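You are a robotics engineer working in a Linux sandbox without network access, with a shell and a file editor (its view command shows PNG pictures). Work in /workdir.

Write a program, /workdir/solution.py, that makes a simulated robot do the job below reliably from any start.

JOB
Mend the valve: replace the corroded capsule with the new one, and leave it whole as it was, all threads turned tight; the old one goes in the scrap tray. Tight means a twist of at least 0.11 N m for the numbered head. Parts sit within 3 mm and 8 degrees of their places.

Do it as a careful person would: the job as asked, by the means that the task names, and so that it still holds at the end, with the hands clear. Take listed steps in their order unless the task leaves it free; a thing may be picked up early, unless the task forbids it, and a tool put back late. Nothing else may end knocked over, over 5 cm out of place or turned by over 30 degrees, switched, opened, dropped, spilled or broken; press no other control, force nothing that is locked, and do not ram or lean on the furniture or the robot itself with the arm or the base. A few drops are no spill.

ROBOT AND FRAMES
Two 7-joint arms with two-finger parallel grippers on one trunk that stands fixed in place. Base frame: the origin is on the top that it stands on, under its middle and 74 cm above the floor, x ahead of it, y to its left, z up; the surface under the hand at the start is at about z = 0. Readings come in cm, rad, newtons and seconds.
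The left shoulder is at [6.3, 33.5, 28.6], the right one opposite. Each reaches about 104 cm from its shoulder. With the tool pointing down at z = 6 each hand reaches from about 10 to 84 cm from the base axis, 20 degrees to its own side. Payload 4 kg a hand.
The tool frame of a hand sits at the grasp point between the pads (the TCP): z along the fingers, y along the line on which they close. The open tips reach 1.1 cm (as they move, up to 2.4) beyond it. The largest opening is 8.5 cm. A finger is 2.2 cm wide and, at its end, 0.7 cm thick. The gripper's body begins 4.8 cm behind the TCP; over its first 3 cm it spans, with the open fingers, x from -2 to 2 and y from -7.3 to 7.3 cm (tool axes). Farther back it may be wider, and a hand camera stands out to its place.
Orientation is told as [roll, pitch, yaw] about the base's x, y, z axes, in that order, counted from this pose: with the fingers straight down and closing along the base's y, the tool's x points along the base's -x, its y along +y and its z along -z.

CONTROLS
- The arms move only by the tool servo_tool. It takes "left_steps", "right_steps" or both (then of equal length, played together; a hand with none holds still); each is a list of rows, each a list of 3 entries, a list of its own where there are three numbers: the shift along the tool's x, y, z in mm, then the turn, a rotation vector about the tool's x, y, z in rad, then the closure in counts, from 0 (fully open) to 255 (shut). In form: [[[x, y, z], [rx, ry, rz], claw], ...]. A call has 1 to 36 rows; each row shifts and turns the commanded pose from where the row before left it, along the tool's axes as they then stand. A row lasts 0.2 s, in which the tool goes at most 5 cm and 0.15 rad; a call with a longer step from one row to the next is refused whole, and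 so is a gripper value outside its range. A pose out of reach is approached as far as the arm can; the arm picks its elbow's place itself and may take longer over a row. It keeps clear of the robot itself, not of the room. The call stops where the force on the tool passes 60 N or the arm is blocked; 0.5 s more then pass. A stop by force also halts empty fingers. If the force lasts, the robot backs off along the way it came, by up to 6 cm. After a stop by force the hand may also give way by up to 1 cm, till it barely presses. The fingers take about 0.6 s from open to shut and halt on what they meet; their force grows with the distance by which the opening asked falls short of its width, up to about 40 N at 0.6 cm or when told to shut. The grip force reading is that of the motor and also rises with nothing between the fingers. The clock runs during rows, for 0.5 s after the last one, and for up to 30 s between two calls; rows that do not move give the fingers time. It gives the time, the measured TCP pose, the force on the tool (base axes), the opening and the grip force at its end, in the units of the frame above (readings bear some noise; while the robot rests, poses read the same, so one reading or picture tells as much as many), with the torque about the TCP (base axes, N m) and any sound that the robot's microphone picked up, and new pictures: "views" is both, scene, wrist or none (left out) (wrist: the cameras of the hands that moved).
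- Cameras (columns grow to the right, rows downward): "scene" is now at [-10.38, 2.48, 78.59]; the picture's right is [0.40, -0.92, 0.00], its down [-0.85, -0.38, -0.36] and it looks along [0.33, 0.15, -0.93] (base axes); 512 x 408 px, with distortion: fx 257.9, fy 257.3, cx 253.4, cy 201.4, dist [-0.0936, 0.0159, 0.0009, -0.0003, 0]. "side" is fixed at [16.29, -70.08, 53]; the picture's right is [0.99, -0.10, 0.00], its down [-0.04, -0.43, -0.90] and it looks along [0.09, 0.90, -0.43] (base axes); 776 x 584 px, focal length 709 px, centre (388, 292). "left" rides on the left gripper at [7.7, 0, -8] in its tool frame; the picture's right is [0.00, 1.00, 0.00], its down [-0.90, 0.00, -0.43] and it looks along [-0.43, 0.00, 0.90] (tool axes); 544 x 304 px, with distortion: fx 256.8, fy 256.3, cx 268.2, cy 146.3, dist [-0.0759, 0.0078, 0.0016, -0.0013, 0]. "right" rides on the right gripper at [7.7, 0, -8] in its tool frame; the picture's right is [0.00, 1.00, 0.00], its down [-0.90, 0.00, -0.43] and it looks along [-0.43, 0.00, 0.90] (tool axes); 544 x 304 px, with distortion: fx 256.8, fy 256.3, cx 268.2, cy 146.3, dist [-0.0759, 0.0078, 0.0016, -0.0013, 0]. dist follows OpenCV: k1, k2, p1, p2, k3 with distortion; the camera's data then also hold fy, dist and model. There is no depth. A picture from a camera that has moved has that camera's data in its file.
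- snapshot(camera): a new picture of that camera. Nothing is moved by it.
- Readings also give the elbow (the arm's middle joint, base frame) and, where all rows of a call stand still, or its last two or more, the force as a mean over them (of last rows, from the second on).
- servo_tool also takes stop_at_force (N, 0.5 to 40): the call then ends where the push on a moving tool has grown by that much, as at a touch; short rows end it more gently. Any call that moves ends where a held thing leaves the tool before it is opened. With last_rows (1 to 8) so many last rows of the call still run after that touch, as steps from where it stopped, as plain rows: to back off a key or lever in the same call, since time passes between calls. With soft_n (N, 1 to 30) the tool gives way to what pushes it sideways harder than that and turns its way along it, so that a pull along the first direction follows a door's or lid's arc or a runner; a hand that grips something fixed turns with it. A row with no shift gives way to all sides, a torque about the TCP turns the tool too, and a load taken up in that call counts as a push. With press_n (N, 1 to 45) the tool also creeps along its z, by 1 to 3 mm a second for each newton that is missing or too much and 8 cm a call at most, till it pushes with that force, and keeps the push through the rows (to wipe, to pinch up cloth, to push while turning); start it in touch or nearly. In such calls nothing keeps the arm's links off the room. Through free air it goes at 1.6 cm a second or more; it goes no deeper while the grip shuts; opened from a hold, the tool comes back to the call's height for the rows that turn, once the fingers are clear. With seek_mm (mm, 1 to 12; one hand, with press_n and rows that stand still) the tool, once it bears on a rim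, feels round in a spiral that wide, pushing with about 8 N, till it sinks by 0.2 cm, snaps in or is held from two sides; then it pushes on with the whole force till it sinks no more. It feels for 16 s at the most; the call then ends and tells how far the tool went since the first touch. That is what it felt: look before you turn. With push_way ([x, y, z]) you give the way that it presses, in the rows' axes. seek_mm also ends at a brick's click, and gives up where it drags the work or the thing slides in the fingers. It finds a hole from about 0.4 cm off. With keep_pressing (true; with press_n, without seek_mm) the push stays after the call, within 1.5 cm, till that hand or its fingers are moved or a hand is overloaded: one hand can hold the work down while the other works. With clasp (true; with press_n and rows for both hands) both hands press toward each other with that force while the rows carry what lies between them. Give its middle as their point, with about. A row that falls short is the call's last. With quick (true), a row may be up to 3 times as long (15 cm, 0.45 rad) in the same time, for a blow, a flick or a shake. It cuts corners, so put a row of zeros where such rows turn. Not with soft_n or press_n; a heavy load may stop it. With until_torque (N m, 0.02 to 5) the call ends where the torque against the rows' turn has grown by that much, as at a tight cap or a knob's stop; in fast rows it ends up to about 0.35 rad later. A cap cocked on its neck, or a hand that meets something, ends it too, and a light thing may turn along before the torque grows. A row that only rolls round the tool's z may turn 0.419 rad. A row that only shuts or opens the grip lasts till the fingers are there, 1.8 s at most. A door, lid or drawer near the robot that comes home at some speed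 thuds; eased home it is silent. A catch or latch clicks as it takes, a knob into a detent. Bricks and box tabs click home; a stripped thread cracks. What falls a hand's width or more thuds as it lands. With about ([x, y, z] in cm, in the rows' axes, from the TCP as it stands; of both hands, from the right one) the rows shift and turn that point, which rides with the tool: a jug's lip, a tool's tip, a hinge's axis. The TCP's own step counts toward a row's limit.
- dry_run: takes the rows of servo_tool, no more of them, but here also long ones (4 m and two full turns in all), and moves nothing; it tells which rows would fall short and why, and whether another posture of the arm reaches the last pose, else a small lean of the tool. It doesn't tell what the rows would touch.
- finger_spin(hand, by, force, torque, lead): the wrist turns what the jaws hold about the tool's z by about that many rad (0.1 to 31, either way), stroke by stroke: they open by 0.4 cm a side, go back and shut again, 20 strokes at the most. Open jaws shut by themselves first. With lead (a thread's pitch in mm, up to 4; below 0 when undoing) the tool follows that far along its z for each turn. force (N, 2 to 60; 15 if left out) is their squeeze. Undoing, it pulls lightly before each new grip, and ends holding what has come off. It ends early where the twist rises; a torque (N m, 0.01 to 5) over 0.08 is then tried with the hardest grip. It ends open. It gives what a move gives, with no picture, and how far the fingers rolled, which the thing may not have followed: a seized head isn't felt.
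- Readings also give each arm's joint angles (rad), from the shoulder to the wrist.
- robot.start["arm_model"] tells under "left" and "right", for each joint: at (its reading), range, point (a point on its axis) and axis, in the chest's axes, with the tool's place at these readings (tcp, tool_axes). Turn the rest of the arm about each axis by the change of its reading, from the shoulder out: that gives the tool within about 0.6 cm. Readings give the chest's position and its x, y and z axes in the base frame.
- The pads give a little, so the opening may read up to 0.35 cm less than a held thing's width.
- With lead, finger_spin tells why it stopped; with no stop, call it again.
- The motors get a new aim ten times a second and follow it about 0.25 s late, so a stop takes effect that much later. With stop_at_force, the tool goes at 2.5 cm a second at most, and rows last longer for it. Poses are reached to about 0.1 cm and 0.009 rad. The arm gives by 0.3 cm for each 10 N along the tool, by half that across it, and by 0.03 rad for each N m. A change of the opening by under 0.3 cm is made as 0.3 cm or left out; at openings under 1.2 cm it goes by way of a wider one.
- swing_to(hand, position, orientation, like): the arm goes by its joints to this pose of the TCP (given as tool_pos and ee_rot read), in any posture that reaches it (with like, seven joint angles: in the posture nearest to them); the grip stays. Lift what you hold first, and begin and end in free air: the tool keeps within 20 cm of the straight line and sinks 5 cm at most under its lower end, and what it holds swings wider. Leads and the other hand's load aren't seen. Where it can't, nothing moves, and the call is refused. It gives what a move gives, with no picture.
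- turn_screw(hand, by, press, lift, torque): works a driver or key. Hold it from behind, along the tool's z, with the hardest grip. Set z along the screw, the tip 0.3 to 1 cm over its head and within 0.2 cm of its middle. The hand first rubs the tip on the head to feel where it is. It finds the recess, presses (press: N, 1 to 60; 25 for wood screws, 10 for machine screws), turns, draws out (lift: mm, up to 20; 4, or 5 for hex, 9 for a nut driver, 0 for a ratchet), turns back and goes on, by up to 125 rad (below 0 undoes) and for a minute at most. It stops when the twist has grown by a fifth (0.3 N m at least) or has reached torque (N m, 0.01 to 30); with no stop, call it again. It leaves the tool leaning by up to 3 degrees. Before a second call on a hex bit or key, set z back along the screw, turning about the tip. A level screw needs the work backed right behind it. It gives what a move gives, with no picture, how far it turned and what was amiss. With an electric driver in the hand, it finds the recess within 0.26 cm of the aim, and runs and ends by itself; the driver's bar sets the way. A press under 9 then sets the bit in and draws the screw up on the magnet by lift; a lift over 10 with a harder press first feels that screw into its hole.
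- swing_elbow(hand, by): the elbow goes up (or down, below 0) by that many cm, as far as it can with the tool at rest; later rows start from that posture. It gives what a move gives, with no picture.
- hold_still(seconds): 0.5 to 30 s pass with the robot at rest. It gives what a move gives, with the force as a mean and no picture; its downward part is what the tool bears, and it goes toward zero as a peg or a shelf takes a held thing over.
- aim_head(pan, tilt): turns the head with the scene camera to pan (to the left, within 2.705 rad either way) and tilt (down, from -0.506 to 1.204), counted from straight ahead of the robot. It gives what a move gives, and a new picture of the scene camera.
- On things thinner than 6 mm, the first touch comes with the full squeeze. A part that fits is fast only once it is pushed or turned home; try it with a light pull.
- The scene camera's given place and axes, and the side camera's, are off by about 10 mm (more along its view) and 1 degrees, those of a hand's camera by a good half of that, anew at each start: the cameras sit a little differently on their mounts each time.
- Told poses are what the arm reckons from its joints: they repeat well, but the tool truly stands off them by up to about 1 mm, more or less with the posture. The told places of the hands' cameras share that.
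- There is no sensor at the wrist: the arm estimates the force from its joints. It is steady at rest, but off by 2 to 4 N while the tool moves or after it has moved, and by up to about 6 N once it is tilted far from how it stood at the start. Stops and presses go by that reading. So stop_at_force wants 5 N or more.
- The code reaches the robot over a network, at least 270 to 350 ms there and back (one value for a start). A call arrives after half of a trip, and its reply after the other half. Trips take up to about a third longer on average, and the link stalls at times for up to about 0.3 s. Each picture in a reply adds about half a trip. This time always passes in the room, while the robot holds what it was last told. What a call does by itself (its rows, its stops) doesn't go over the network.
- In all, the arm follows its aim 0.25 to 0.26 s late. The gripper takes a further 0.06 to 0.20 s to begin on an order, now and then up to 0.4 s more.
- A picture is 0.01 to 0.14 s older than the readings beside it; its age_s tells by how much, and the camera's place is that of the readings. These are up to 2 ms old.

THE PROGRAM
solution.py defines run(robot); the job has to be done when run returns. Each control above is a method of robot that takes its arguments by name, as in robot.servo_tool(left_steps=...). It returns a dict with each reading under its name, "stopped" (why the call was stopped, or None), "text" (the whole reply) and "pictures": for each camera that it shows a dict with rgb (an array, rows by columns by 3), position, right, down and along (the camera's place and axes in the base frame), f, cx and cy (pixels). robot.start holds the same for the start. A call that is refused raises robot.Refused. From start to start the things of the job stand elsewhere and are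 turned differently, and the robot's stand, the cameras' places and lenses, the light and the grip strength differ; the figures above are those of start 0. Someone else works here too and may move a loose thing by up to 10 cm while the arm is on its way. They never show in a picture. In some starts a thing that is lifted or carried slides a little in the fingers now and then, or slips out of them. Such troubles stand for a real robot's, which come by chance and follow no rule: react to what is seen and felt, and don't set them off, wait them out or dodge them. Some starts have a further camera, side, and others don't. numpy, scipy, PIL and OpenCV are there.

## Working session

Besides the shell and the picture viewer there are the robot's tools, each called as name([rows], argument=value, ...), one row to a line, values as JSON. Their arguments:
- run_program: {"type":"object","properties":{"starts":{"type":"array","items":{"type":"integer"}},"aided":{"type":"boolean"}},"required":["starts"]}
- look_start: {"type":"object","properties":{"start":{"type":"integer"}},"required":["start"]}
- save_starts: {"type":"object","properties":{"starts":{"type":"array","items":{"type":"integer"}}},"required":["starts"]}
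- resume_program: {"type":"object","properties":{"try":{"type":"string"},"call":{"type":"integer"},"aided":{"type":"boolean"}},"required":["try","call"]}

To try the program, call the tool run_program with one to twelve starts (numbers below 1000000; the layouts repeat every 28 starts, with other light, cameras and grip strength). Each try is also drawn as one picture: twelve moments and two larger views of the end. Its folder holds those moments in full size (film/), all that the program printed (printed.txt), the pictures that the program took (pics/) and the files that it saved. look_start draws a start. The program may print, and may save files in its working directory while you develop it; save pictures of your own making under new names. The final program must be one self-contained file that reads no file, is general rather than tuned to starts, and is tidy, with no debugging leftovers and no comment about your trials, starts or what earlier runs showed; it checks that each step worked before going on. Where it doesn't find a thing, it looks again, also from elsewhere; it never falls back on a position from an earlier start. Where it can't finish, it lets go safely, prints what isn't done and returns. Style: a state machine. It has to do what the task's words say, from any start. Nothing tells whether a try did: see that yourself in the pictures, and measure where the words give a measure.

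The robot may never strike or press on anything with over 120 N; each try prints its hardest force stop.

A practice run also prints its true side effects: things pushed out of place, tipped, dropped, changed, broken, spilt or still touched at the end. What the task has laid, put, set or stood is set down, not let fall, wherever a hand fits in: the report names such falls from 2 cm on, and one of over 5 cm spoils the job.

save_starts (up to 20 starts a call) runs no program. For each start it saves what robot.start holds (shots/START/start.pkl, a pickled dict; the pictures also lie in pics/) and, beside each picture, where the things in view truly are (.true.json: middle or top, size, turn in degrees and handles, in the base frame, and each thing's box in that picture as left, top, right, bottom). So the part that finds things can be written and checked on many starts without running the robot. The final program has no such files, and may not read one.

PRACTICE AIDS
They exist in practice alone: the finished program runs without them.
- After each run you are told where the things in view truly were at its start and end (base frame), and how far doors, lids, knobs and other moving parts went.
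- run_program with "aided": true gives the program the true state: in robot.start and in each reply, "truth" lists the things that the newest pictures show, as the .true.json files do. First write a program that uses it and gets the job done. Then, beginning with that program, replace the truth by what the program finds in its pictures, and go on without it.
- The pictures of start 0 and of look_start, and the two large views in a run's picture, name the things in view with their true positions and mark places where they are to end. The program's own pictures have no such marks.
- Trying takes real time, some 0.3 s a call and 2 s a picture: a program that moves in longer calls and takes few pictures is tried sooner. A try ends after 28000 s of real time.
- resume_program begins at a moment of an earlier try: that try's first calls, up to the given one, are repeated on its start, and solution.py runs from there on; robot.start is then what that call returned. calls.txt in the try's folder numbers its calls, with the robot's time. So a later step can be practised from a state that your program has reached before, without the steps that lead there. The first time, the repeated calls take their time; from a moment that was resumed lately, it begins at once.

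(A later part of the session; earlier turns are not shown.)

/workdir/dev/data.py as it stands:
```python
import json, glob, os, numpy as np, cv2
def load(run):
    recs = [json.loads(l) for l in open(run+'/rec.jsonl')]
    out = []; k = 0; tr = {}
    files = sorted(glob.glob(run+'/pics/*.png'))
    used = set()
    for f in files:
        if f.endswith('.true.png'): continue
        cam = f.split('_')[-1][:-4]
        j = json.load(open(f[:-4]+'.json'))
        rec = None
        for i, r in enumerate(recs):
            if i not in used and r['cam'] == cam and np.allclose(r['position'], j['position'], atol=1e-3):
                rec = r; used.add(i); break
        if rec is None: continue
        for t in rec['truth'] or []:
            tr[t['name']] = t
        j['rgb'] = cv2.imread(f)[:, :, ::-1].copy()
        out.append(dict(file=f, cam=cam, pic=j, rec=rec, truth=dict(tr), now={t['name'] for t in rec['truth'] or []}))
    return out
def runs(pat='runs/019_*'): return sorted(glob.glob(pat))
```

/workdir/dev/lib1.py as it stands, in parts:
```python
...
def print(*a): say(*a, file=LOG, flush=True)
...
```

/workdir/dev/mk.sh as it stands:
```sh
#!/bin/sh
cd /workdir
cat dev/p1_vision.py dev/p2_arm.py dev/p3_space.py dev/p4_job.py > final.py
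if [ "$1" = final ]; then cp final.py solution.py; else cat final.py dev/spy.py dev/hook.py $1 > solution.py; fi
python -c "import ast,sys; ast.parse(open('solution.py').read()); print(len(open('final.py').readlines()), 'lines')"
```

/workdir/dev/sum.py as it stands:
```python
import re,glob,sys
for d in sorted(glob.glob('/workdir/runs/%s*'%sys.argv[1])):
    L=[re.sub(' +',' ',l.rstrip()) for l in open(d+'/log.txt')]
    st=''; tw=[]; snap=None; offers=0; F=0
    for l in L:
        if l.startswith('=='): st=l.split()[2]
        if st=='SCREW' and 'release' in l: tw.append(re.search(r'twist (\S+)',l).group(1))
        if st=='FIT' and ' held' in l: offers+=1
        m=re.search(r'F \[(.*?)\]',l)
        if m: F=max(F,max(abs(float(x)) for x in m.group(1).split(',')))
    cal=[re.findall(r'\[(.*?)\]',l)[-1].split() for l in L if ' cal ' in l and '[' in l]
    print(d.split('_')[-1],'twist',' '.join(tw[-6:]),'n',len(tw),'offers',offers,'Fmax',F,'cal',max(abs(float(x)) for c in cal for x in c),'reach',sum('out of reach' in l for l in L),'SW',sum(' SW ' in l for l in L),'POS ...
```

```bash
cd /workdir && python - <<'E'
import cv2, numpy as np, glob, os
fs = sorted(glob.glob('runs/037_start314/pics/*.png'))
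names=[os.path.basename(f) for f in fs]
print(names)
sel=[f for f in fs if int(os.path.basename(f)[:3])>=296]
print(len(sel))
ims=[]
for f in sel:
    im=cv2.resize(cv2.imread(f),(320,179)); cv2.putText(im,os.path.basename(f)[:-4],(3,14),0,0.5,(255,0,0),2); ims.append(im)
while len(ims)%5: ims.append(np.zeros_like(ims[0]))
cv2.imwrite('v/m314.png',np.vstack([np.hstack(ims[i:i+5]) for i in range(0,len(ims),5)]))
E
```

```text
['000_left.png', '000_right.png', '000_scene.png', '000_side.png', '005_scene.png', '009_right.png', '012_right.png', '016_right.png', '018_right.png', '023_right.png', '026_right.png', '029_right.png', '032_right.png', '037_left.png', '040_left.png', '044_left.png', '046_left.png', '050_left.png', '052_left.png', '055_left.png', '057_left.png', '060_left.png', '068_left.png', '072_left.png', '079_left.png', '127_left.png', '130_left.png', '137_left.png', '145_left.png', '148_left.png', '156_left.png', '164_left.png', '167_left.png', '174_left.png', '176_left.png', '181_left.png', '187_left.png', '191_left.png', '198_left.png', '200_left.png', '206_left.png', '211_left.png', '215_left.png', '222_left.png', '224_left.png', '229_left.png', '235_left.png', '239_left.png', '294_left.png', '296_left.png', '304_left.png', '306_left.png', '308_left.png', '310_left.png', '313_left.png', '315_left.png', '317_left.png', '319_left.png', '321_left.png', '328_left.png', '333_left.png', '339_left.png', '345_left.png', '350_right.png', '352_right.png', '355_right.png', '357_right.png', '362_right.png', '367_right.png', '373_right.png', '379_right.png', '382_right.png', '384_right.png', '386_right.png', '392_right.png', '397_right.png', '402_right.png', '408_right.png', '412_right.png', '414_right.png', '416_right.png', '418_right.png', '423_right.png', '428_right.png',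 '434_right.png', '440_right.png', '443_right.png', '445_right.png', '447_right.png', '453_right.png', '458_right.png', '462_right.png', '479_right.png', '482_right.png']
45
```

View /workdir/v/m314.png

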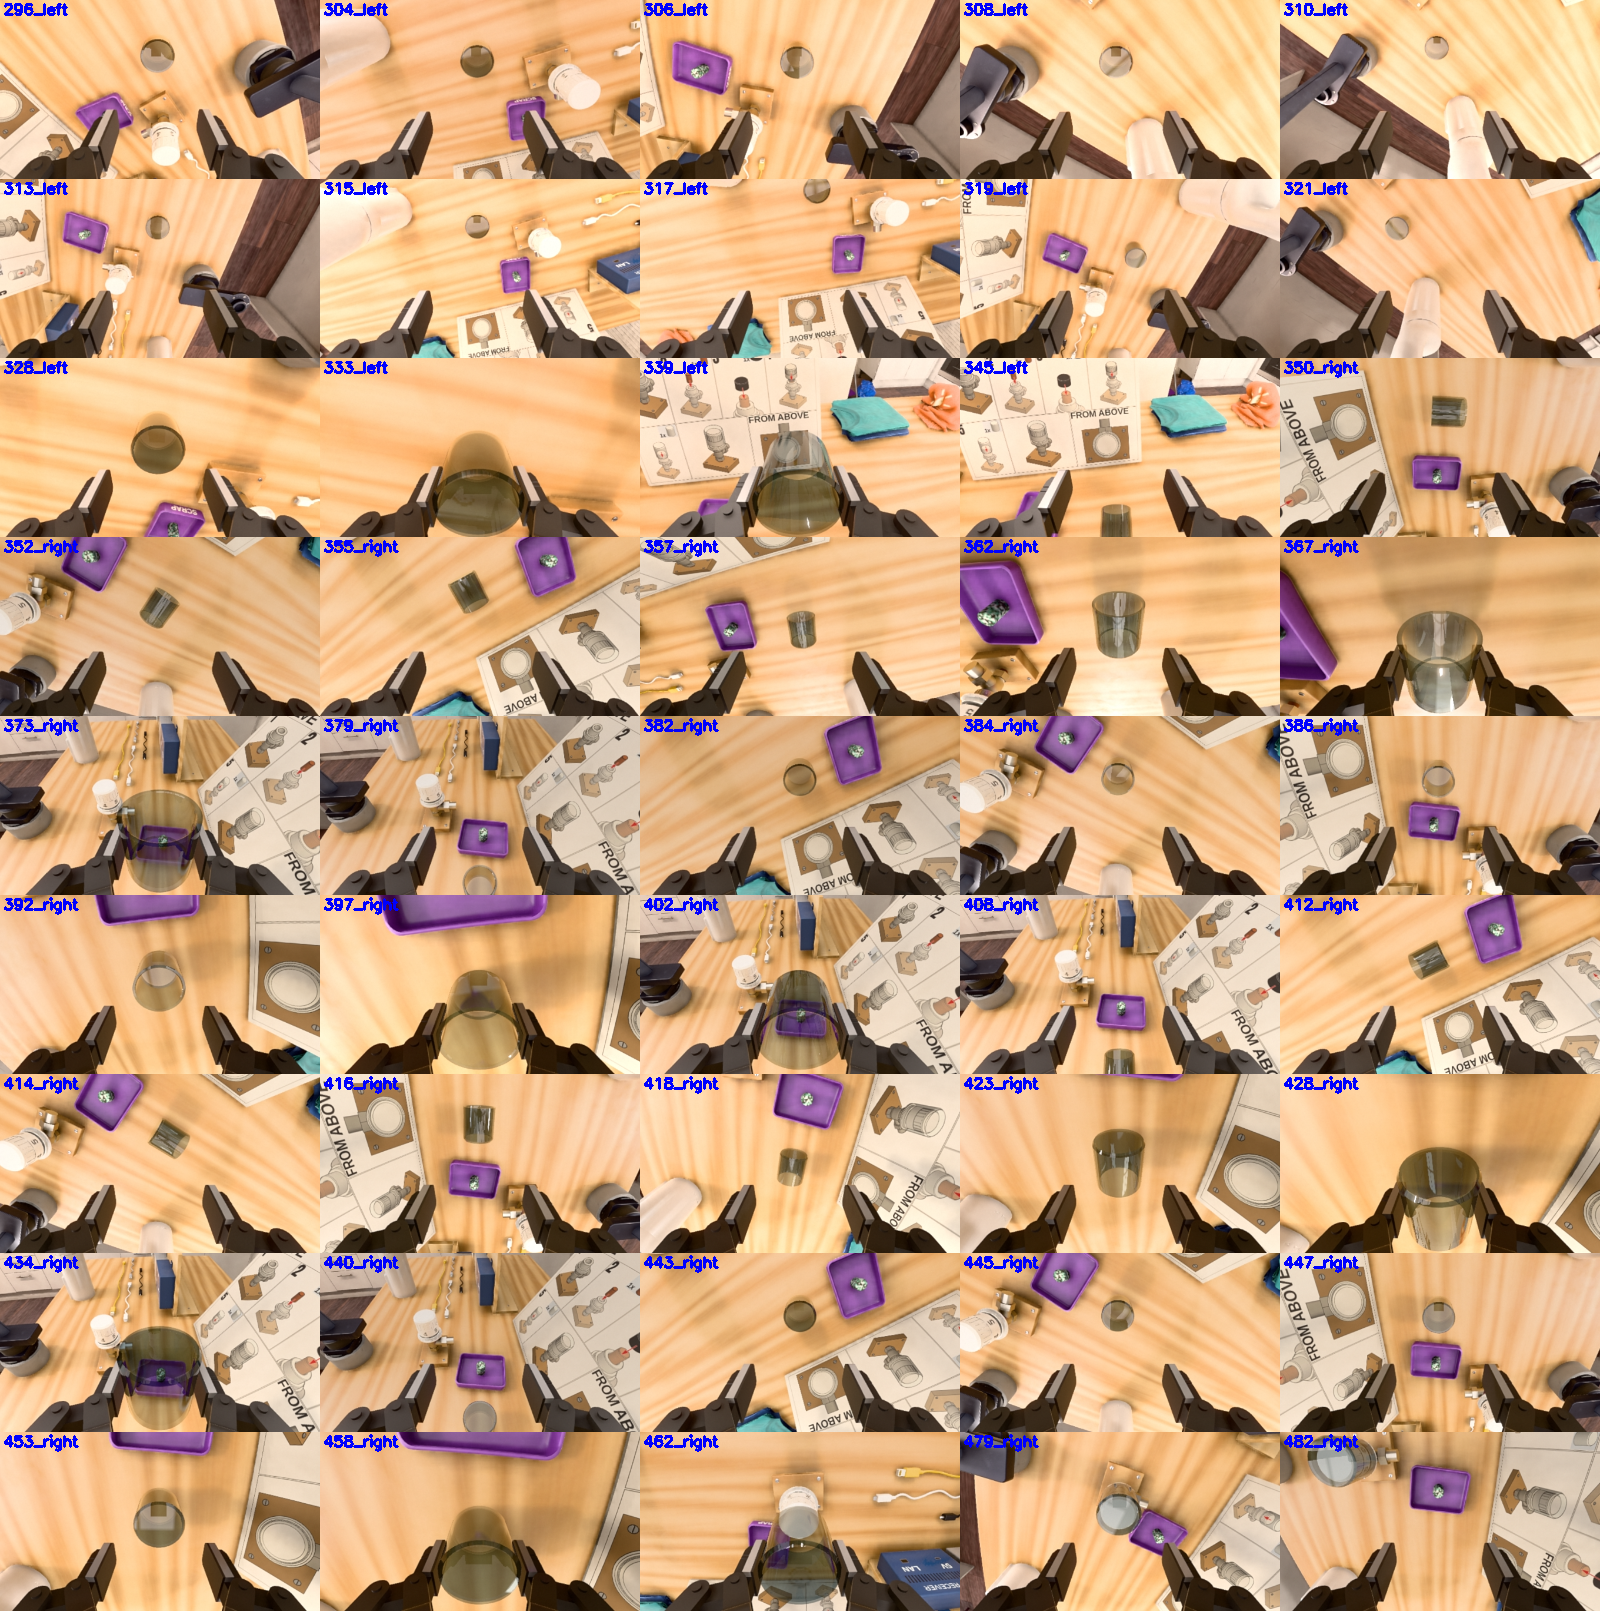

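```bash
cd /workdir && cp final.py dev/final_037.py && sh dev/mk.sh && sed -n 60,367p dev/p1_vision.py
```

```text
1434 lines

def level(heading):
    return np.stack([np.cos(heading), np.sin(heading), np.zeros_like(heading)], -1)


def across(axis):
    """Two unit vectors square to the axis and to each other."""
    u = unit(np.cross(axis, [0.53, 0.81, 0.25]))
    return u, np.cross(axis, u)


def grid(*ranges):
    return np.stack(np.meshgrid(*ranges, indexing="ij"), -1).reshape(-1, len(ranges))


def drum(centre, radius, height, axis=UP):
    """Points round both ends of a cylinder."""
    u, v = across(axis)
    rim = radius * level(np.arange(24) * np.pi / 12) @ np.array([u, v, axis])
    return np.vstack([centre + rim + axis * height / 2, centre + rim - axis * height / 2])


def standing(part, spot, foot=0.0):
    return Pose(np.array([spot[0], spot[1], foot + part.height / 2]), UP)


def half_height(part, axis):
    """How high the part's middle is over its lowest point."""
    return part.radius * np.hypot(*axis[:2]) + part.height / 2 * abs(axis[2])


def tip_length(width):
    """How far the finger tips reach beyond the TCP at this opening."""
    sine = 0.651 - (8.5 - width) / 11.43
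    return 1.1 + 5.715 * (np.sqrt(1 - sine ** 2) - 0.759)


def highest(scored):
    return max(scored, key=lambda entry: entry[0])


def ramp(x, zero, one):
    return np.clip((x - zero) / (one - zero), 0, 1).astype(np.float32)


# ---------------------------------------------------------------- pictures

class View:
    """A picture with its camera, its colours sorted into tints, and a mask of what is hidden."""

    def __init__(self, picture, mount=np.zeros(6)):
        self.picture = picture
        self.rgb = cv2.GaussianBlur(np.asarray(picture["rgb"], np.float32)[..., :3], (0, 0), 0.7)
        self.clear = np.ones(self.rgb.shape[:2], np.float32)
        self.focal = np.array([picture["f"], picture.get("fy", picture["f"])])
        self.remount(mount)
        self.tints = self.sort_colours()

    def remount(self, mount):
        """Correct the told camera by a shift and a turn in its own axes."""
        told = self.picture
        axes = np.array([told["right"], told["down"], told["along"]], float)
        self.origin = np.array(told["position"], float) + mount[:3] @ axes
        self.axes = turn(mount[3:6]) @ axes

    def sort_colours(self):
        """Membership from 0 to 1 in each tint, judged against the colour of the wooden top."""
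        log = np.log(self.rgb + 4)
        colour = np.stack([log[..., 0] - log[..., 1], log[..., 1] - log[..., 2], log[..., 1]])
        wooden = (abs(colour[0] - 0.28) < 0.2) & (abs(colour[1] - 0.6) < 0.38) & (self.rgb[..., 0] > 100)
        wood = np.median(colour[:, wooden], 1) if wooden.any() else np.array([0.25, 0.45, 5.0])
        red, yellow, light = colour - wood[:, None, None]
        rust = red + 0.15 * np.clip(light, -0.7, 1)
        dusk = ramp(light + 1.2 * yellow, -0.6, -1.0)    # darker than wood in shadow, which turns yellower
        woody = ramp(yellow, -0.26, -0.16) * ramp(yellow + 0.6 * light, 0.45, 0.25)
        bluish = ramp(yellow, -0.6, -0.8)
        pale = ramp(yellow, -0.14, -0.24) * ramp(yellow, -0.8, -0.65)
        white = pale * ramp(red, -0.04, -0.1) * ramp(red, -0.42, -0.34) * ramp(light, -0.55, -0.2)
        dull = np.maximum(ramp(rust, -0.03, -0.08), ramp(light, -0.3, -0.55) * ramp(rust, 0.07, 0.02))
        glare = ramp(red - 0.4 * np.maximum(yellow, -0.3), 0.06, 0.11) * ramp(light, -0.4, -0.25)
        return {
            "wood": woody * ramp(abs(rust), 0.11, 0.06) * ramp(light, -0.85, -0.6),
            "purple": bluish * ramp(red, -0.1, 0.05),
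            "ground": woody * ramp(abs(rust), 0.14, 0.08) * (1 - dusk) + bluish * ramp(red, -0.1, 0.05),
            "copper": np.maximum(ramp(rust, 0.11, 0.2) * ramp(yellow, -0.2, 0.0), glare * ramp(yellow, -0.35, -0.25)),
            "white": np.maximum(white, ndimage.binary_erosion(ndimage.binary_fill_holes(white > 0.4))),
            "black": dusk * ramp(red, 0.34, 0.24) * ramp(yellow, -0.85, -0.7),
            "smoke": dull * ramp(light, 0.25, 0.05) * ramp(light, -1.7, -1.3) * (1 - bluish)
            + bluish * ramp(light - 0.7 * yellow + 0.5 * red, -0.5, -0.75),
            "green": ramp(cv2.GaussianBlur(red, (0, 0), 1.0), -0.15, -0.25) * ramp(yellow, -0.7, -0.5),
        }

    def project(self, points):
        local = (np.asarray(points, float) - self.origin) @ self.axes.T
        x, y = (np.clip(local[..., i] / np.maximum(local[..., 2], 1e-3), -2, 2) for i in (0, 1))
        k1, k2, p1, p2, k3 = self.picture.get("dist", np.zeros(5))
        r2 = x * x + y * y
        gain = 1 + r2 * (k1 + r2 * (k2 + r2 * k3))
        bent = np.stack([x * gain + 2 * p1 * x * y + p2 * (r2 + 2 * x * x),
                         y * gain + 2 * p2 * x * y + p1 * (r2 + 2 * y * y)], -1)
        return bent * self.focal + [self.picture["cx"], self.picture["cy"]]

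    @staticmethod
    def sample(image, pixels):
        """Values of the image at the pixels; zero outside it."""
        flat = pixels.reshape(-1, 2).astype(np.float32)
        padded = np.resize(flat, (len(flat) // 1024 + 1, 1024, 2))
        values = cv2.remap(image, padded, None, cv2.INTER_LINEAR)
        return values.reshape(-1, *image.shape[2:])[:len(flat)].reshape(pixels.shape[:-1] + image.shape[2:])

    def share(self, tint, points):
        """How much of the tint shows at the points in sight, and how many of them are in sight."""
        pixels = self.project(points)
        clear = self.sample(self.clear, pixels)
        return (self.sample(self.tints[tint], pixels) * clear).sum(-1) / np.maximum(clear.sum(-1), 1), clear.mean(-1)

    def without(self, things):
        """This view with convex things masked out, each given by the points that span it."""
        view = copy.copy(self)
        view.clear = self.clear.copy()
        for points in things:
            points = points[(points - self.origin) @ self.axes[2] > 0.3]
            if len(points) > 2:
                cv2.fillConvexPoly(view.clear, cv2.convexHull(np.round(self.project(points)).astype(np.int32)), 0)
        return view


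def blob_scores(view, part, centres, axis):
    """For each centre, how well the part's tint fills its silhouette and gives way to the ground round it,
    and how well the place is in sight."""
    u, v = across(unit(centres - view.origin))
    ways = level(np.arange(16) * np.pi / 8)
    ways = ways[:, :1] * u[:, None] + ways[:, 1:2] * v[:, None]
    along = (ways @ axis)[..., None]
    rim = np.sign(along) * axis * part.height / 2 + part.radius * unit(ways - along * axis)
    rim, ways = (np.concatenate([a, (a + np.roll(a, 1, 1)) / 2], 1) for a in (rim, ways))
    inside, seen = view.share(part.tint, centres[:, None] + np.concatenate([0.4 * rim[:, :16], 0.82 * rim], 1))
    outside, seen_round = view.share(part.tint, centres[:, None] + rim + (0.25 + 0.1 * part.radius) * ways)
    ground, _ = view.share("ground", centres[:, None] + rim + 0.9 * ways)
    return (inside - outside) * ramp(ground, 0.1, 0.4), ramp(seen, 0.45, 0.7) * ramp(seen_round, 0.2, 0.4)


def best_blob(views, part, centres, axes, doubt=lambda centres: 0):
    """The best of the given centres and axes, as (score, pose)."""
    hints = [view.sample(cv2.blur(view.tints[part.tint] * view.clear, (5, 5)), view.project(centres)) for view in views]
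    centres = centres[np.max(hints, 0) > 0.3]
    found = [(0.0, None)]
    for axis in axes if len(centres) else ():
        scores, weights = np.swapaxes([blob_scores(view, part, centres, axis) for view in views], 0, 1)
        count = np.maximum(weights.sum(0), 1) + 0.1 * (1 - weights).sum(0)
        scores = (scores * weights).sum(0) / count - doubt(centres)
        found.append((scores.max(), Pose(centres[scores.argmax()], axis)))
    return highest(found)


def outline(part, pose, eye):
    """Points of the part's silhouette, relative to its middle, with their outward normals."""
    axis = pose.axis
    height = (eye - pose.centre) @ axis
    u = eye - pose.centre - height * axis
    grazing = np.arccos(min(1.0, part.radius / max(np.linalg.norm(u), 1e-6)))
    u = unit(u)
    frame = np.array([u, np.cross(axis, u), axis])
    angles = (np.arange(48) - 23.5) * np.pi / 24
    near = np.where((abs(angles) > grazing) == (height > 0), 1.0, -1.0)[:, None]
    radial = level(angles) @ frame
    sight = unit(pose.centre + part.radius * radial + near * axis * part.height / 2 - eye)
    normal = unit(np.cross(np.cross(axis, radial), sight))
    normal *= np.sign(np.sum(normal * (radial + near * axis), 1))[:, None]
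    steep = (np.sum(normal * radial, 1) > normal @ axis)[:, None]
    inset = (near > 0) * part.bevel * np.where(steep, axis, radial)
    points = [part.radius * radial + near * axis * part.height / 2 - inset]
    normals = [normal]
    for side in level(np.array([-grazing, grazing])) @ frame if grazing > 0.3 else ():
        steps = np.linspace(-0.4, 0.4, 8)[:, None]
        points.append(part.radius * side + steps * part.height * axis)
        normals.append(np.tile(side, (8, 1)))
    return np.vstack(points), np.vstack(normals)


def find_edges(view, tint, points, normals, reach):
    """The edge of a tinted thing near each outline point: pixels, outward directions and weights."""
    pixels = view.project(points)
    sight = unit(points - view.origin)
    tangent = unit(view.project(points + 0.01 * np.cross(sight, normals)) - pixels)
    outward = tangent[:, ::-1] * [1, -1]
    outward *= np.sign(np.sum(outward * (view.project(points + 0.01 * normals) - pixels), 1))[:, None]
    steps = np.arange(-reach - 2, reach + 2.1, 0.25)
    lines = pixels[:, None] + steps[:, None] * outward[:, None]
    colour, member, clear = (view.sample(a, lines) for a in (view.rgb, view.tints[tint], view.clear))
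    slope = np.linalg.norm(colour[:, 10:-6] - colour[:, 6:-10], axis=-1)
    steps = steps[8:-8]
    belief = (slope * (0.1 + member[:, :-16]) * (1.1 - member[:, 16:]) * clear[:, :-16] * clear[:, 16:]
              * np.exp(-0.5 * (steps / reach) ** 2))
    mass = slope ** 3 * np.exp(-0.5 * (steps - steps[belief.argmax(1), None]) ** 2) + 1e-9
    offset = (mass * steps).sum(1) / mass.sum(1)
    return pixels + offset[:, None] * outward, outward, np.minimum(belief.max(1) / 10, 1)


def edge_errors(view, points, edges):
    pixels, outward, _ = edges
    return np.sum((view.project(points) - pixels) * outward, 1)


def softened(errors, weights):
    """Residuals for least squares in which a stray edge counts little."""
    return 0.5 * np.sign(errors) * np.sqrt(weights * np.log1p((errors / 0.7) ** 2))


def fit_pose(views, part, pose, shifts, turns=()):
    """Move the pose onto the edges in the pictures. Each of the shifts and turns is one freedom,
    as long as its likely error. Returns the share of the outline that fits, and the pose."""
    ways = np.zeros((len(shifts) + len(turns), 6))
    ways[:len(shifts), :3] = shifts
    ways[len(shifts):, 3:] = np.reshape(turns, (-1, 3))

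    def moved(x):
        step = x @ ways
        return pose.centre + step[:3], turn(step[3:])

    def errors(x):
        centre, spin = moved(x)
        return np.concatenate([edge_errors(view, centre + body @ spin.T, edges) * 2 / reach
                               for view, body, edges, reach in sights])

    x = np.zeros(len(ways))
    for span, least in ((0.35, 3.0), (0.15, 2.0), (0.0, 2.0)):
        (centre, spin), sights = moved(x), []
        for view in views:
            reach = max(span * view.focal[0] / np.linalg.norm(centre - view.origin), least)
            points, normals = outline(part, Pose(centre, spin @ pose.axis), view.origin)
            sights.append((view, points @ spin, find_edges(view, part.tint, centre + points, normals, reach), reach))
        weights = np.concatenate([edges[2] for _, _, edges, _ in sights])
        x = least_squares(lambda x: np.r_[softened(errors(x), weights), x], x, ftol=1e-4).x
    centre, spin = moved(x)
    seen = sum(view.sample(view.clear, edges[0]).sum() for view, _, edges, _ in sights)
    return np.sum(weights * (abs(errors(x)) < 1.2)) / max(seen, 20), Pose(centre, spin @ pose.axis)


def closed_top(view, part, pose):
    """Above zero if the axis seems to point to the part's closed end, below zero if to its open one."""
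    side = np.sign((view.origin - pose.centre) @ pose.axis)
    if part is GUARD and pose.lying:
        side = -side    # its near end mirrors the top, and its far end shows through the wall
    face = pose.centre + side * pose.axis * part.height / 2
    sight = unit(view.origin - face)
    if part is GUARD:
        # Less of the wood's colour comes through its closed end than through one wall.
        patch = drum(face, 1.5, 0, pose.axis) if pose.lying else drum(face - 1.8 * unit(sight * [1, 1, 0]), 0.7, 0)
        pixels = view.project([drum(pose.centre * [1, 1, 0], 5.2, 0), patch])
        mix, even = [1, 0, -0.75], 1.83
    else:
        # An open end shows a bore that is darker than its rim.
        pixels = view.project([drum(face, share * part.radius, 0, pose.axis) for share in (0.4, 0.88)])
        mix, even = [0, 1, 0], 0.88 if part is HEAD else 0.62
    first, second = np.maximum(np.median(view.sample(view.rgb, pixels) @ mix, 1), 0) + 4
    weight = ramp(abs(sight @ pose.axis), 0.1, 0.38) * ramp(view.sample(view.clear, pixels[1]).mean(), 0.7, 1.0)
    return side * weight * np.clip(np.log(first / second / even), -0.3, 0.3)


def find_guard(view, around, radius, step):
    """The fitted guard within a radius of a spot, as (score, pose)."""
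    span = np.arange(-radius, radius, step)
    middle = standing(GUARD, around, GUARD.seat).centre
    return best_blob([view], GUARD, middle + grid(span, span, [-1.0, 0.0, 1.0]), [UP])


def find_tray(view):
    """The purple tray with its long side as the axis, or None unless it shows whole."""
    xs, ys = np.arange(-15, 60, 0.25), np.arange(-55, 55, 0.25)
    cells = grid(xs, ys, [1.6])
    purple = view.sample(view.tints["purple"] * view.clear, view.project(cells)) > 0.5
    labels = ndimage.label(purple.reshape(len(xs), -1))[0].ravel()
    for label in np.flatnonzero(np.bincount(labels)[1:] > 1000) + 1:
        middle, sides, angle = cv2.minAreaRect(cells[labels == label, :2].astype(np.float32))
        middle = np.r_[middle, 0.0]
        if np.allclose(sorted(sides), TRAY_SIDES, atol=1.2) and view.share("wood", drum(middle, 8.0, 0))[0] > 0.3:
            return Pose(middle, level(np.radians(angle + 90 * (sides[1] > sides[0]))))
    return None


def calibrate(views, around):
    """The camera's mount error and the valve's axis, from views of the fitted guard.
    Returns them with the typical misfit in pixels."""
    guess = np.r_[np.zeros(6), around[:2], 0.0]
    doubt = np.array([0.6] * 3 + [0.01] * 3 + [5, 5, 0.5])
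    poses = [find_guard(view, around, 3.0, 0.25)[1] for view in views]
    pairs = [(view, fit_pose([view], GUARD, pose, np.eye(3))[1]) for view, pose in zip(views, poses) if pose]
    x = guess
    for _ in range(3):
        sights = []
        for view, pose in pairs:
            points, normals = outline(GUARD, pose, view.origin)
            upper = points[:, 2] > -GUARD.height * 0.45
            edges = find_edges(view, GUARD.tint, pose.centre + points[upper], normals[upper], 2.0)
            sights.append((view, points[upper], edges))

        def errors(x):
            for view, points, edges in sights:
                view.remount(x[:6])
                yield edge_errors(view, standing(GUARD, x[6:8], GUARD.seat).centre + points, edges) - x[8]

        weights = np.concatenate([edges[2] for _, _, edges in sights])
        x = least_squares(lambda x: np.r_[softened(np.concatenate(list(errors(x))), weights), (x - guess) / doubt],
                          x, x_scale=doubt).x
        misfit = np.median(abs(np.concatenate(list(errors(x)))))
        pairs = [(view, standing(GUARD, x[6:8], GUARD.seat)) for view, _ in pairs]
    return x[:6], np.r_[x[6:8], 0.0], misfit
```

run_program(starts=[309,314,313,311], aided=true)

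```text
start 309: the program ran to its end; ended at 771 s after 310 calls; force stops 0; side effects: none; picture: runs/038_start309/film.png
truly, at the start (base frame, cm): capsule middle [36.3, -7.0, 1.6], turned -63.0 degrees; numbered head middle [23.0, -6.0, 10.9], turned -90.0 degrees; tamper guard middle [23.0, -6.0, 10.8], turned -90.0 degrees; scrap top [26.3, -20.0, 0.4], turned -62.0 degrees; leaflet middle [54.0, -12.3, 13.3], turned -80.0 degrees; scrap tray middle [26.3, -20.0, 1.1], turned -62.0 degrees; folded teal t-shirt middle [60.8, -55.0, 3.1], turned 1.0 degrees; folded blue t-shirt middle [60.5, -55.9, 1.0], turned -1.0 degrees
truly, at the end (base frame, cm): capsule middle [23.0, -6.0, 10.4], turned -42.0 degrees; numbered head middle [23.0, -6.0, 10.9], turned -91.0 degrees; tamper guard middle [23.0, -6.0, 10.8], turned -99.0 degrees; corroded capsule middle [26.4, -19.9, 2.0], turned -47.0 degrees; scrap top [26.3, -20.0, 0.4], turned -62.0 degrees
The valve is mended, and the corroded capsule is in the scrap tray.
surv take park take unsc park take park take scra find:new pick fit find:pre pick fit find:num pick fit scre find:tam pick fit snap insp

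start 314: the program ran to its end; ended at 748 s after 293 calls; force stops 0; side effects: none; picture: runs/038_start314/film.png
truly, at the start (base frame, cm): capsule middle [14.1, 5.9, 1.6], turned -123.0 degrees; numbered head middle [23.0, -1.0, 10.9], turned -90.0 degrees; tamper guard middle [23.0, -1.0, 10.8], turned -90.0 degrees; scrap top [34.5, -7.9, 0.4], turned -99.0 degrees; leaflet middle [55.4, -10.7, 13.3], turned -92.0 degrees; scrap tray middle [34.5, -7.9, 1.1], turned -99.0 degrees; white lead plug middle [24.8, 15.6, 0.7], turned -180.0 degrees; black lead plug middle [29.6, 31.4, 0.7], turned 180.0 degrees; white lead middle [24.6, 27.0, 0.3]; yellow lead plug middle [20.0, 19.7, 0.7], turned 180.0 degrees
truly, at the end (base frame, cm): capsule middle [23.0, -1.1, 10.4], turned -147.0 degrees; numbered head middle [23.0, -1.0, 10.9], turned -93.0 degrees; tamper guard middle [23.0, -1.0, 10.8], turned -90.0 degrees; corroded capsule middle [34.7, -7.9, 2.0], turned -82.0 degrees; scrap top [34.5, -7.9, 0.4], turned -99.0 degrees; grey lead plug middle [24.8, 47.3, 0.7], turned 180.0 degrees
The valve is mended, and the corroded capsule is in the scrap tray.
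surv take park take unsc park take park take scra find:new pick fit find:pre pick fit find:num pick fit scre find:tam pick fit snap insp

start 313: the program ran to its end; ended at 1078 s after 407 calls; force stops 0; side effects: none; picture: runs/038_start313/film.png
truly, at the start (base frame, cm): capsule middle [8.3, 12.2, 1.6], turned 175.0 degrees; numbered head middle [23.0, 4.0, 10.9], turned -90.0 degrees; tamper guard middle [23.0, 4.0, 10.8], turned -90.0 degrees; scrap top [21.0, -6.9, 0.4], turned 99.0 degrees; leaflet middle [58.2, -1.4, 13.3], turned -83.0 degrees; black lead plug middle [29.6, 36.4, 0.7], turned 180.0 degrees; white lead plug middle [24.8, 20.6, 0.7], turned -180.0 degrees; white lead middle [24.6, 32.0, 0.3]; yellow lead plug middle [20.0, 24.7, 0.7], turned 180.0 degrees; white lead plug middle [24.8, 43.5, 0.7], turned 0.0 degrees; scrap tray middle [21.0, -6.9, 1.1], turned 99.0 degrees
truly, at the end (base frame, cm): capsule middle [23.0, 4.1, 10.4], turned 154.0 degrees; numbered head middle [23.0, 4.0, 10.9], turned 170.0 degrees; tamper guard middle [23.0, 4.0, 10.8], turned 119.0 degrees; corroded capsule middle [20.9, -6.8, 2.0], turned -78.0 degrees; scrap top [21.0, -6.8, 0.4], turned 99.0 degrees; grey lead plug middle [24.8, 52.3, 0.7], turned 180.0 degrees; white lead plug middle [24.8, 43.5, 0.7], turned 0.0 degrees
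The valve is mended, and the corroded capsule is in the scrap tray.
surv take park reco:tam find:tam sear:tam sear:tam take unsc park reco:num find:num sear:num take park take scra find:new pick fit find:pre pick fit find:num sear:num pick fit scre find:tam sear:tam pick park find:tam sear:tam pick park find:tam sear:tam pick fit snap insp

start 311: the program ran to its end; ended at 1142 s after 465 calls; force stops 0; side effects: none; picture: runs/038_start311/film.png
truly, at the start (base frame, cm): capsule middle [15.5, 10.9, 1.6], turned 171.0 degrees; numbered head middle [23.0, 9.0, 10.9], turned -90.0 degrees; tamper guard middle [23.0, 9.0, 10.8], turned -90.0 degrees; scrap top [24.8, -5.5, 0.4], turned -78.0 degrees; leaflet middle [53.4, 1.2, 13.3], turned -89.0 degrees; black lead plug middle [29.6, 41.4, 0.7], turned 180.0 degrees; scrap tray middle [24.8, -5.5, 1.1], turned -78.0 degrees; white lead middle [24.6, 37.0, 0.3]; white lead plug middle [24.8, 25.6, 0.7], turned -180.0 degrees
truly, at the end (base frame, cm): numbered head middle [23.0, 9.0, 10.9], turned -90.0 degrees; tamper guard middle [23.0, 9.0, 10.8], turned -127.0 degrees; corroded capsule middle [25.0, -5.4, 2.0], turned -90.0 degrees; scrap top [24.8, -5.5, 0.4], turned -78.0 degrees; grey lead plug middle [24.8, 57.3, 0.7], turned 180.0 degrees; white lead plug middle [24.8, 48.5, 0.7], turned 0.0 degrees; black lead plug middle [29.6, 41.4, 0.7], turned 180.0 degrees
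The valve is mended, and the corroded capsule is in the scrap tray.
surv take park take unsc park take park take scra find:new pick fit find:pre pick sear:pre sear:pre pick fit find:num pick fit scre find:tam pick reco:tam find:tam sear:tam pick reco:tam find:tam sear:tam pick park find:tam sear:tam pick park find:tam sear:tam pick fit snap insp
```

```bash
cd /workdir && python dev/sum.py 038; for s in 313 311; do echo "--- $s"; grep -n "==\|left the tool\|sight tamper\|T .*numbered" runs/038_start$s/log.txt | cut -c1-170 | awk '!/ T /{print; next} {t=$0; n++; if (n%6==0) print}' | grep -v "CHOOSE" | head -120; done
```

```text
start309 twist -0.06 0.02 0.03 0.0 0.35 0.41 n 8 offers 4 Fmax 17.3 cal 0.08 reach 17 SW 1 POST 0 leant 0 novalve 0
start311 twist 0.05 0.04 0.09 -0.03 0.42 0.51 n 8 offers 6 Fmax 20.4 cal 0.04 reach 1 SW 1 POST 0 leant 0 novalve 4
start313 twist -0.01 0.48 0.14 0.16 0.37 0.63 n 12 offers 4 Fmax 33.6 cal 0.1 reach 0 SW 0 POST 7 leant 0 novalve 4
start314 twist 0.06 -0.02 0.1 0.09 0.56 0.51 n 9 offers 4 Fmax 27.2 cal 0.06 reach 0 SW 1 POST 0 leant 0 novalve 0
--- 313
5:== 0 SURVEY  left 0.0
9:== 40 TAKE tamper guard right 120.7
14:== 47 PARK tamper guard right 140.3
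19:   # 51 r 148.5 [32.99, -15.03, 18.95] [-0.001, -0.002, -1.737] F [0.5, -1.8, 0.5] Mz 0.02 w 4.87 stopped in row 7 (right hand): the held thing left the tool 
20:== 51 RECOVER tamper guard right 148.5
26:== 59 FIND tamper guard right 162.9
27:== 59 SEARCH tamper guard right 162.9
28:   sight tamper 3 15 1.38 [ 19.1 -14.5   3.    0.    0.    1. ] err [-0.2  0.   0. ] tilt 180
29:== 65 SEARCH tamper guard right 179.7
30:   sight tamper 3 15 1.3 [ 19.29 -14.6    3.     0.     0.     1.  ] err [-0.01 -0.1   0.  ] tilt 180
32:== 73 TAKE numbered head left 208.9
33:== 77 UNSCREW numbered head left 226.2
42:      T 88 numbered head [23.0, 4.0, 11.3] 32.0 0
56:      T 107 numbered head [23.0, 4.0, 11.7] 153.0 0
64:== 112 PARK numbered head left 337.6
66:      T 114 numbered head [31.5, -12.5, 2.4] 118.0 4
67:   # 114 l 346.1 [34.12, -12.99, 21.97] [0.002, -0.007, 1.309] F [0.4, 1.0, 0.4] Mz 0.01 w 3.97 stopped in row 24 (left hand): the held thing left the tool ['heard: th
68:== 114 RECOVER numbered head left 346.1
73:== 122 FIND numbered head left 360.0
74:== 122 SEARCH numbered head left 360.0
78:== 128 TAKE pressure cup left 377.0
82:== 135 PARK pressure cup left 394.5
93:== 145 TAKE corroded capsule left 417.8
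96:== 152 SCRAP corroded capsule left 433.5
106:== 161 FIND new capsule left 452.5
108:== 164 PICK new capsule right 468.0
115:== 183 FIT new capsule right 522.2
126:== 191 FIND pressure cup right 534.8
128:== 193 PICK pressure cup right 538.6
134:== 205 FIT pressure cup right 569.8
144:== 213 FIND numbered head right 582.9
145:== 213 SEARCH numbered head right 582.9
147:== 219 PICK numbered head right 599.8
154:== 231 FIT numbered head right 637.3
156:      T 233 numbered head [23.0, 3.9, 16.7] 170.0 0
164:== 238 SCREW numbered head right 652.4
169:      T 247 numbered head [23.0, 4.0, 11.6] -117.0 0
179:      T 263 numbered head [23.0, 4.0, 11.3] -128.0 0
191:      T 285 numbered head [23.0, 4.0, 10.9] 170.0 0
203:      T 303 numbered head [23.0, 4.0, 10.9] 170.0 0
207:== 308 FIND tamper guard right 813.3
208:== 308 SEARCH tamper guard right 813.3
209:   sight tamper 3 15 1.27 [ 19.28 -14.62   3.     0.     0.     1.  ] err [-0.02 -0.12  0.  ] tilt 180
210:== 316 PICK tamper guard left 842.6
212:   sight tamper 1 4 0.85 [ 19.58 -14.47   3.     0.     0.    -1.  ] err [0.28 0.03 0.  ] tilt 180
217:== 328 PARK tamper guard left 877.9
232:   sight tamper 1 4 1.72 [ 32.76 -10.88   2.8    0.98   0.22   0.  ] err [-0.24 -0.08  0.  ] tilt 90
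234:== 337 FIND tamper guard left 902.5
235:== 337 SEARCH tamper guard left 902.5
236:   sight tamper 3 15 1.82 [ 32.99 -10.85   2.8    0.98   0.22   0.  ] err [-0.01 -0.05  0.  ] tilt 90
237:== 345 PICK tamper guard left 928.7
239:   sight tamper 1 4 1.63 [ 32.93 -10.87   2.8    0.97   0.23   0.  ] err [-0.07 -0.07  0.  ] tilt 90
243:== 357 PARK tamper guard left 958.5
257:   sight tamper 1 4 0.77 [ 33.17 -11.32   3.     0.     0.     1.  ] err [0.37 0.08 0.  ] tilt 0
258:== 366 FIND tamper guard left 980.5
259:== 366 SEARCH tamper guard left 980.5
260:   sight tamper 3 15 1.51 [ 32.72 -11.56   3.     0.     0.     1.  ] err [-0.08 -0.16  0.  ] tilt 0
261:== 372 PICK tamper guard left 997.9
263:   sight tamper 1 4 1.19 [ 32.44 -11.3    3.     0.     0.     1.  ] err [-0.36  0.1   0.  ] tilt 0
268:== 384 FIT tamper guard left 1032.3
275:== 389 SNAP tamper guard left 1045.4
284:== 404 INSPECT  left 1067.1
--- 311
5:== 0 SURVEY  left 0.0
9:== 40 TAKE tamper guard right 121.4
14:== 47 PARK tamper guard right 142.2
22:   sight tamper 1 4 1.66 [ 8.91 15.01  3.    0.    0.    1.  ] err [-0.09  0.01  0.  ] tilt 0
24:== 56 TAKE numbered head right 164.4
25:== 60 UNSCREW numbered head right 180.5
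38:      T 81 numbered head [23.0, 9.0, 11.6] -8.0 0
49:      T 95 numbered head [23.0, 9.1, 20.7] -47.0 0
51:== 95 PARK numbered head right 293.7
62:== 104 TAKE pressure cup right 317.1
66:== 111 PARK pressure cup right 333.1
77:== 121 TAKE corroded capsule right 356.8
80:== 128 SCRAP corroded capsule right 373.1
91:== 137 FIND new capsule right 392.1
93:== 139 PICK new capsule right 395.6
99:== 151 FIT new capsule right 426.5
109:== 159 FIND pressure cup right 439.3
111:== 161 PICK pressure cup right 443.2
115:== 168 SEARCH pressure cup right 459.2
117:== 174 SEARCH pressure cup right 475.2
119:== 182 PICK pressure cup left 503.8
126:== 194 FIT pressure cup left 540.8
148:== 210 FIND numbered head left 564.0
150:== 214 PICK numbered head right 580.5
155:      T 226 numbered head [17.0, 21.1, 20.8] -116.0 0
156:== 226 FIT numbered head right 613.0
166:== 233 SCREW numbered head right 628.1
167:      T 236 numbered head [23.0, 9.0, 11.7] 53.0 0
177:      T 258 numbered head [23.0, 9.0, 11.1] 130.0 0
188:      T 273 numbered head [23.0, 9.0, 10.9] -90.0 0
192:== 278 FIND tamper guard right 758.5
193:   sight tamper 1 13 1.82 [ 8.99 15.04  3.    0.    0.    1.  ] err [-0.01  0.04  0.  ] tilt 0
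194:== 280 PICK tamper guard right 761.1
196:   sight tamper 1 4 1.19 [ 9.26 15.17  3.    0.    0.    1.  ] err [0.26 0.17 0.  ] tilt 0
200:   # 292 r 789.1 [8.94, 15.05, 11.02] [0.0, -0.004, 0.176] F [-0.4, -0.5, 1.5] Mz -0.16 w 4.86 stopped in row 7 (right hand): the held thing left the tool 
201:== 292 RECOVER tamper guard right 789.1
206:== 300 FIND tamper guard right 804.9
207:== 300 SEARCH tamper guard right 804.9
208:   sight tamper 3 15 1.85 [ 7.48 19.82  2.8  -0.23  0.97  0.  ] err [-0.02  0.02  0.  ] tilt 90
209:== 308 PICK tamper guard right 827.8
211:   sight tamper 1 4 1.55 [ 7.47 19.82  2.8  -0.23  0.97  0.  ] err [-0.03  0.02 -0.  ] tilt 90
213:== 320 RECOVER tamper guard right 851.9
220:== 331 FIND tamper guard right 871.9
221:== 331 SEARCH tamper guard right 871.9
222:   sight tamper 3 15 1.84 [ 6.97 19.69  2.8  -0.23  0.97  0.  ] err [-0.03 -0.01  0.  ] tilt 90
223:== 339 PICK tamper guard right 894.7
226:   sight tamper 1 4 1.93 [ 7.03 19.72  2.8  -0.22  0.97  0.  ] err [ 0.03  0.02 -0.  ] tilt 90
231:== 387 PARK tamper guard left 953.3
241:   sight tamper 1 4 1.93 [ 26.99 -16.46   2.8    0.93   0.37   0.  ] err [0.09 0.04 0.  ] tilt 90
243:== 396 FIND tamper guard left 976.6
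244:== 396 SEARCH tamper guard left 976.6
245:   sight tamper 3 15 1.6 [ 26.93 -16.54   2.8    0.93   0.37   0.  ] err [ 0.03 -0.04  0.  ] tilt 90
246:== 404 PICK tamper guard left 995.7
248:   sight tamper 1 4 1.99 [ 26.78 -16.6    2.8    0.93   0.37   0.  ] err [-0.12 -0.1   0.  ] tilt 90
253:== 416 PARK tamper guard left 1025.9
262:   sight tamper 1 4 2.0 [ 29.81 -17.     3.     0.     0.     1.  ] err [-0.19  0.    0.  ] tilt 0
264:== 425 FIND tamper guard left 1048.2
265:== 425 SEARCH tamper guard left 1048.2
267:   sight tamper 3 15 1.45 [ 29.91 -17.04   3.     0.     0.     1.  ] err [-0.09 -0.04  0.  ] tilt 0
268:== 432 PICK tamper guard left 1067.9
270:   sight tamper 1 4 1.56 [ 29.94 -17.02   3.     0.     0.     1.  ] err [-0.06 -0.02  0.  ] tilt 0
274:== 444 FIT tamper guard left 1100.2
282:== 449 SNAP tamper guard left 1112.3
290:== 462 INSPECT  left 1131.4
```

```bash
cd /workdir && for s in 309 314; do echo "--- $s"; grep -n "sight tamper" runs/038_start$s/log.txt | cut -c1-170; done; echo; for d in runs/035_* runs/036_* runs/038_*; do echo -n "$(basename $d) "; grep "T .*numbered" $d/log.txt | tail -1 | awk '{printf "%s %s %s yaw %s ", $5,$6,$7,$8}'; grep "release" $d/log.txt | awk '{for(i=1;i<=NF;i++) if($i=="twist") print $(i+1)}' | sort -g | tail -2 | tr '\n' ' '; echo; done
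```

```text
--- 309
40:   sight tamper 1 4 1.73 [  9.98 -13.03   3.     0.     0.     1.  ] err [-0.22 -0.03  0.  ] tilt 0
195:   sight tamper 1 13 1.79 [ 10.1 -13.    3.    0.    0.    1. ] err [-0.1 -0.   0. ] tilt 0
198:   sight tamper 1 4 1.51 [ 10.07 -13.04   3.     0.     0.     1.  ] err [-0.13 -0.04  0.  ] tilt 0
--- 314
24:   sight tamper 1 4 1.4 [ 16.04 -14.09   3.     0.     0.     1.  ] err [-0.06 -0.09  0.  ] tilt 0
179:   sight tamper 1 13 1.45 [ 16.04 -14.06   3.     0.     0.     1.  ] err [-0.06 -0.06  0.  ] tilt 0
182:   sight tamper 1 4 1.36 [ 16.05 -14.03   3.     0.     0.     1.  ] err [-0.05 -0.03  0.  ] tilt 0

035_start208 [35.1, -19.0, 2.1] yaw -123.0 0.08 0.17 
035_start212 [23.0, 9.0, 10.9] yaw -89.0 0.23 0.34 
035_start216 [23.0, 4.0, 10.9] yaw -92.0 0.35 0.4 
035_start217 [23.0, -11.0, 10.9] yaw -88.0 0.24 0.32 
035_start218 [23.0, 4.0, 10.9] yaw -92.0 0.35 0.37 
035_start219 [23.0, -1.0, 10.9] yaw -94.0 0.34 0.58 
035_start220 [23.0, 4.0, 10.9] yaw -84.0 0.37 0.39 
035_start221 head left 918.5 yaw  0.22 0.6 
035_start222 [23.0, 9.0, 10.9] yaw -12.0 0.3 0.32 
035_start223 [23.0, -11.0, 10.9] yaw -90.0 0.29 0.31 
036_start224 [9.1, 14.1, 2.1] yaw -5.0 0.21 0.22 
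036_start226 [23.0, -11.0, 10.9] yaw -19.0 0.49 0.76 
036_start229 [23.0, 4.0, 10.9] yaw 97.0 0.31 0.53 
036_start233 [18.4, 5.7, 10.9] yaw 101.0 0.65 0.73 
036_start236 [23.0, 9.0, 10.9] yaw 150.0 0.37 0.56 
036_start240 [23.0, 9.0, 10.9] yaw -90.0 0.31 0.51 
036_start242 [23.0, 9.0, 10.9] yaw -22.0 0.47 0.47 
036_start245 [23.0, -11.0, 10.9] yaw -119.0 0.71 0.76 
036_start249 [23.0, -11.0, 10.9] yaw 106.0 0.29 0.55 
036_start251 [23.0, -11.0, 10.9] yaw -56.0 0.33 0.38 
038_start309 [23.0, -6.0, 10.9] yaw -91.0 0.35 0.41 
038_start311 [23.0, 9.0, 10.9] yaw -90.0 0.42 0.51 
038_start313 [23.0, 4.0, 10.9] yaw 170.0 0.48 0.63 
038_start314 [23.0, -1.0, 10.9] yaw -93.0 0.51 0.56 
```

```bash
cd /workdir && cat dev/replay.py | head -40; cat runs/037_start314/pics/296_left.json | head -30; grep " cal " runs/038_start314/log.txt
```

```text
import sys, time; sys.path.insert(0, '/workdir/dev')
from data import *
exec(open('/workdir/final.py').read())
np.set_printoptions(precision=2, suppress=True, linewidth=200)
TN = {GUARD: 'tamper guard', HEAD: 'numbered head', CUP: 'pressure cup', OLD: 'corroded capsule', NEW: 'capsule'}
def mkview(x, mount=np.zeros(6)):
    v = View(x['pic'], mount); rec = x['rec']; n = x['cam']
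    if n in ('left', 'right'):
        p = np.array(rec[n+'_tool_pos']); R = Rotation.from_euler('xyz', rec[n+'_ee_rot']).as_matrix()@DOWN; w = rec[n+'_gripper_width']
        v = v.without(p+finger_corners(w)@R.T); v.p, v.R, v.w, v.g = p, R, w, rec[n+'_gripper_force']
    v.x = x; v.n = int(x['file'].split('/')[-1].split('_')[0])
    return v
def survey(run):
    d = [x for x in load(run) if not x['file'].split('/')[-1].startswith('000')]
    scene = mkview([x for x in d if x['cam'] == 'scene'][0])
    around = find_guard(scene, [25, 0], 30, .6)[1].centre
    mounts, views = {}, []
    for side in ('left', 'right'):
        vs = [mkview(x) for x in d if x['cam'] == side][:8]
        g = find_guard(vs[0], around, 6, .3)[1].centre
        mounts[side], valve, mis = calibrate(vs[1:], g); vs[0].remount(mounts[side]); views += vs
    return d, scene, views, mounts, valve
{"position": [12.67, -19.62, 29.94], "right": [-0.8396, 0.5432, 0.0048], "down": [0.4923, 0.7571, 0.4296], "along": [0.2297, 0.363, -0.903], "f": 256.8, "cx": 268.2, "cy": 146.3, "fy": 256.3, "dist": [-0.0759, 0.0078, 0.0016, -0.0013, 0], "model": "radial", "age_s": 0.093}   cal right [-0.06 -0.01 -0.28  0.01  0.    0.  ] [23.01 -1.04  0.  ] [ 0.01 -0.04]
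   cal left [-0.05  0.03  0.36  0.01 -0.01 -0.01] [22.98 -1.06  0.  ] [-0.02 -0.06]
```

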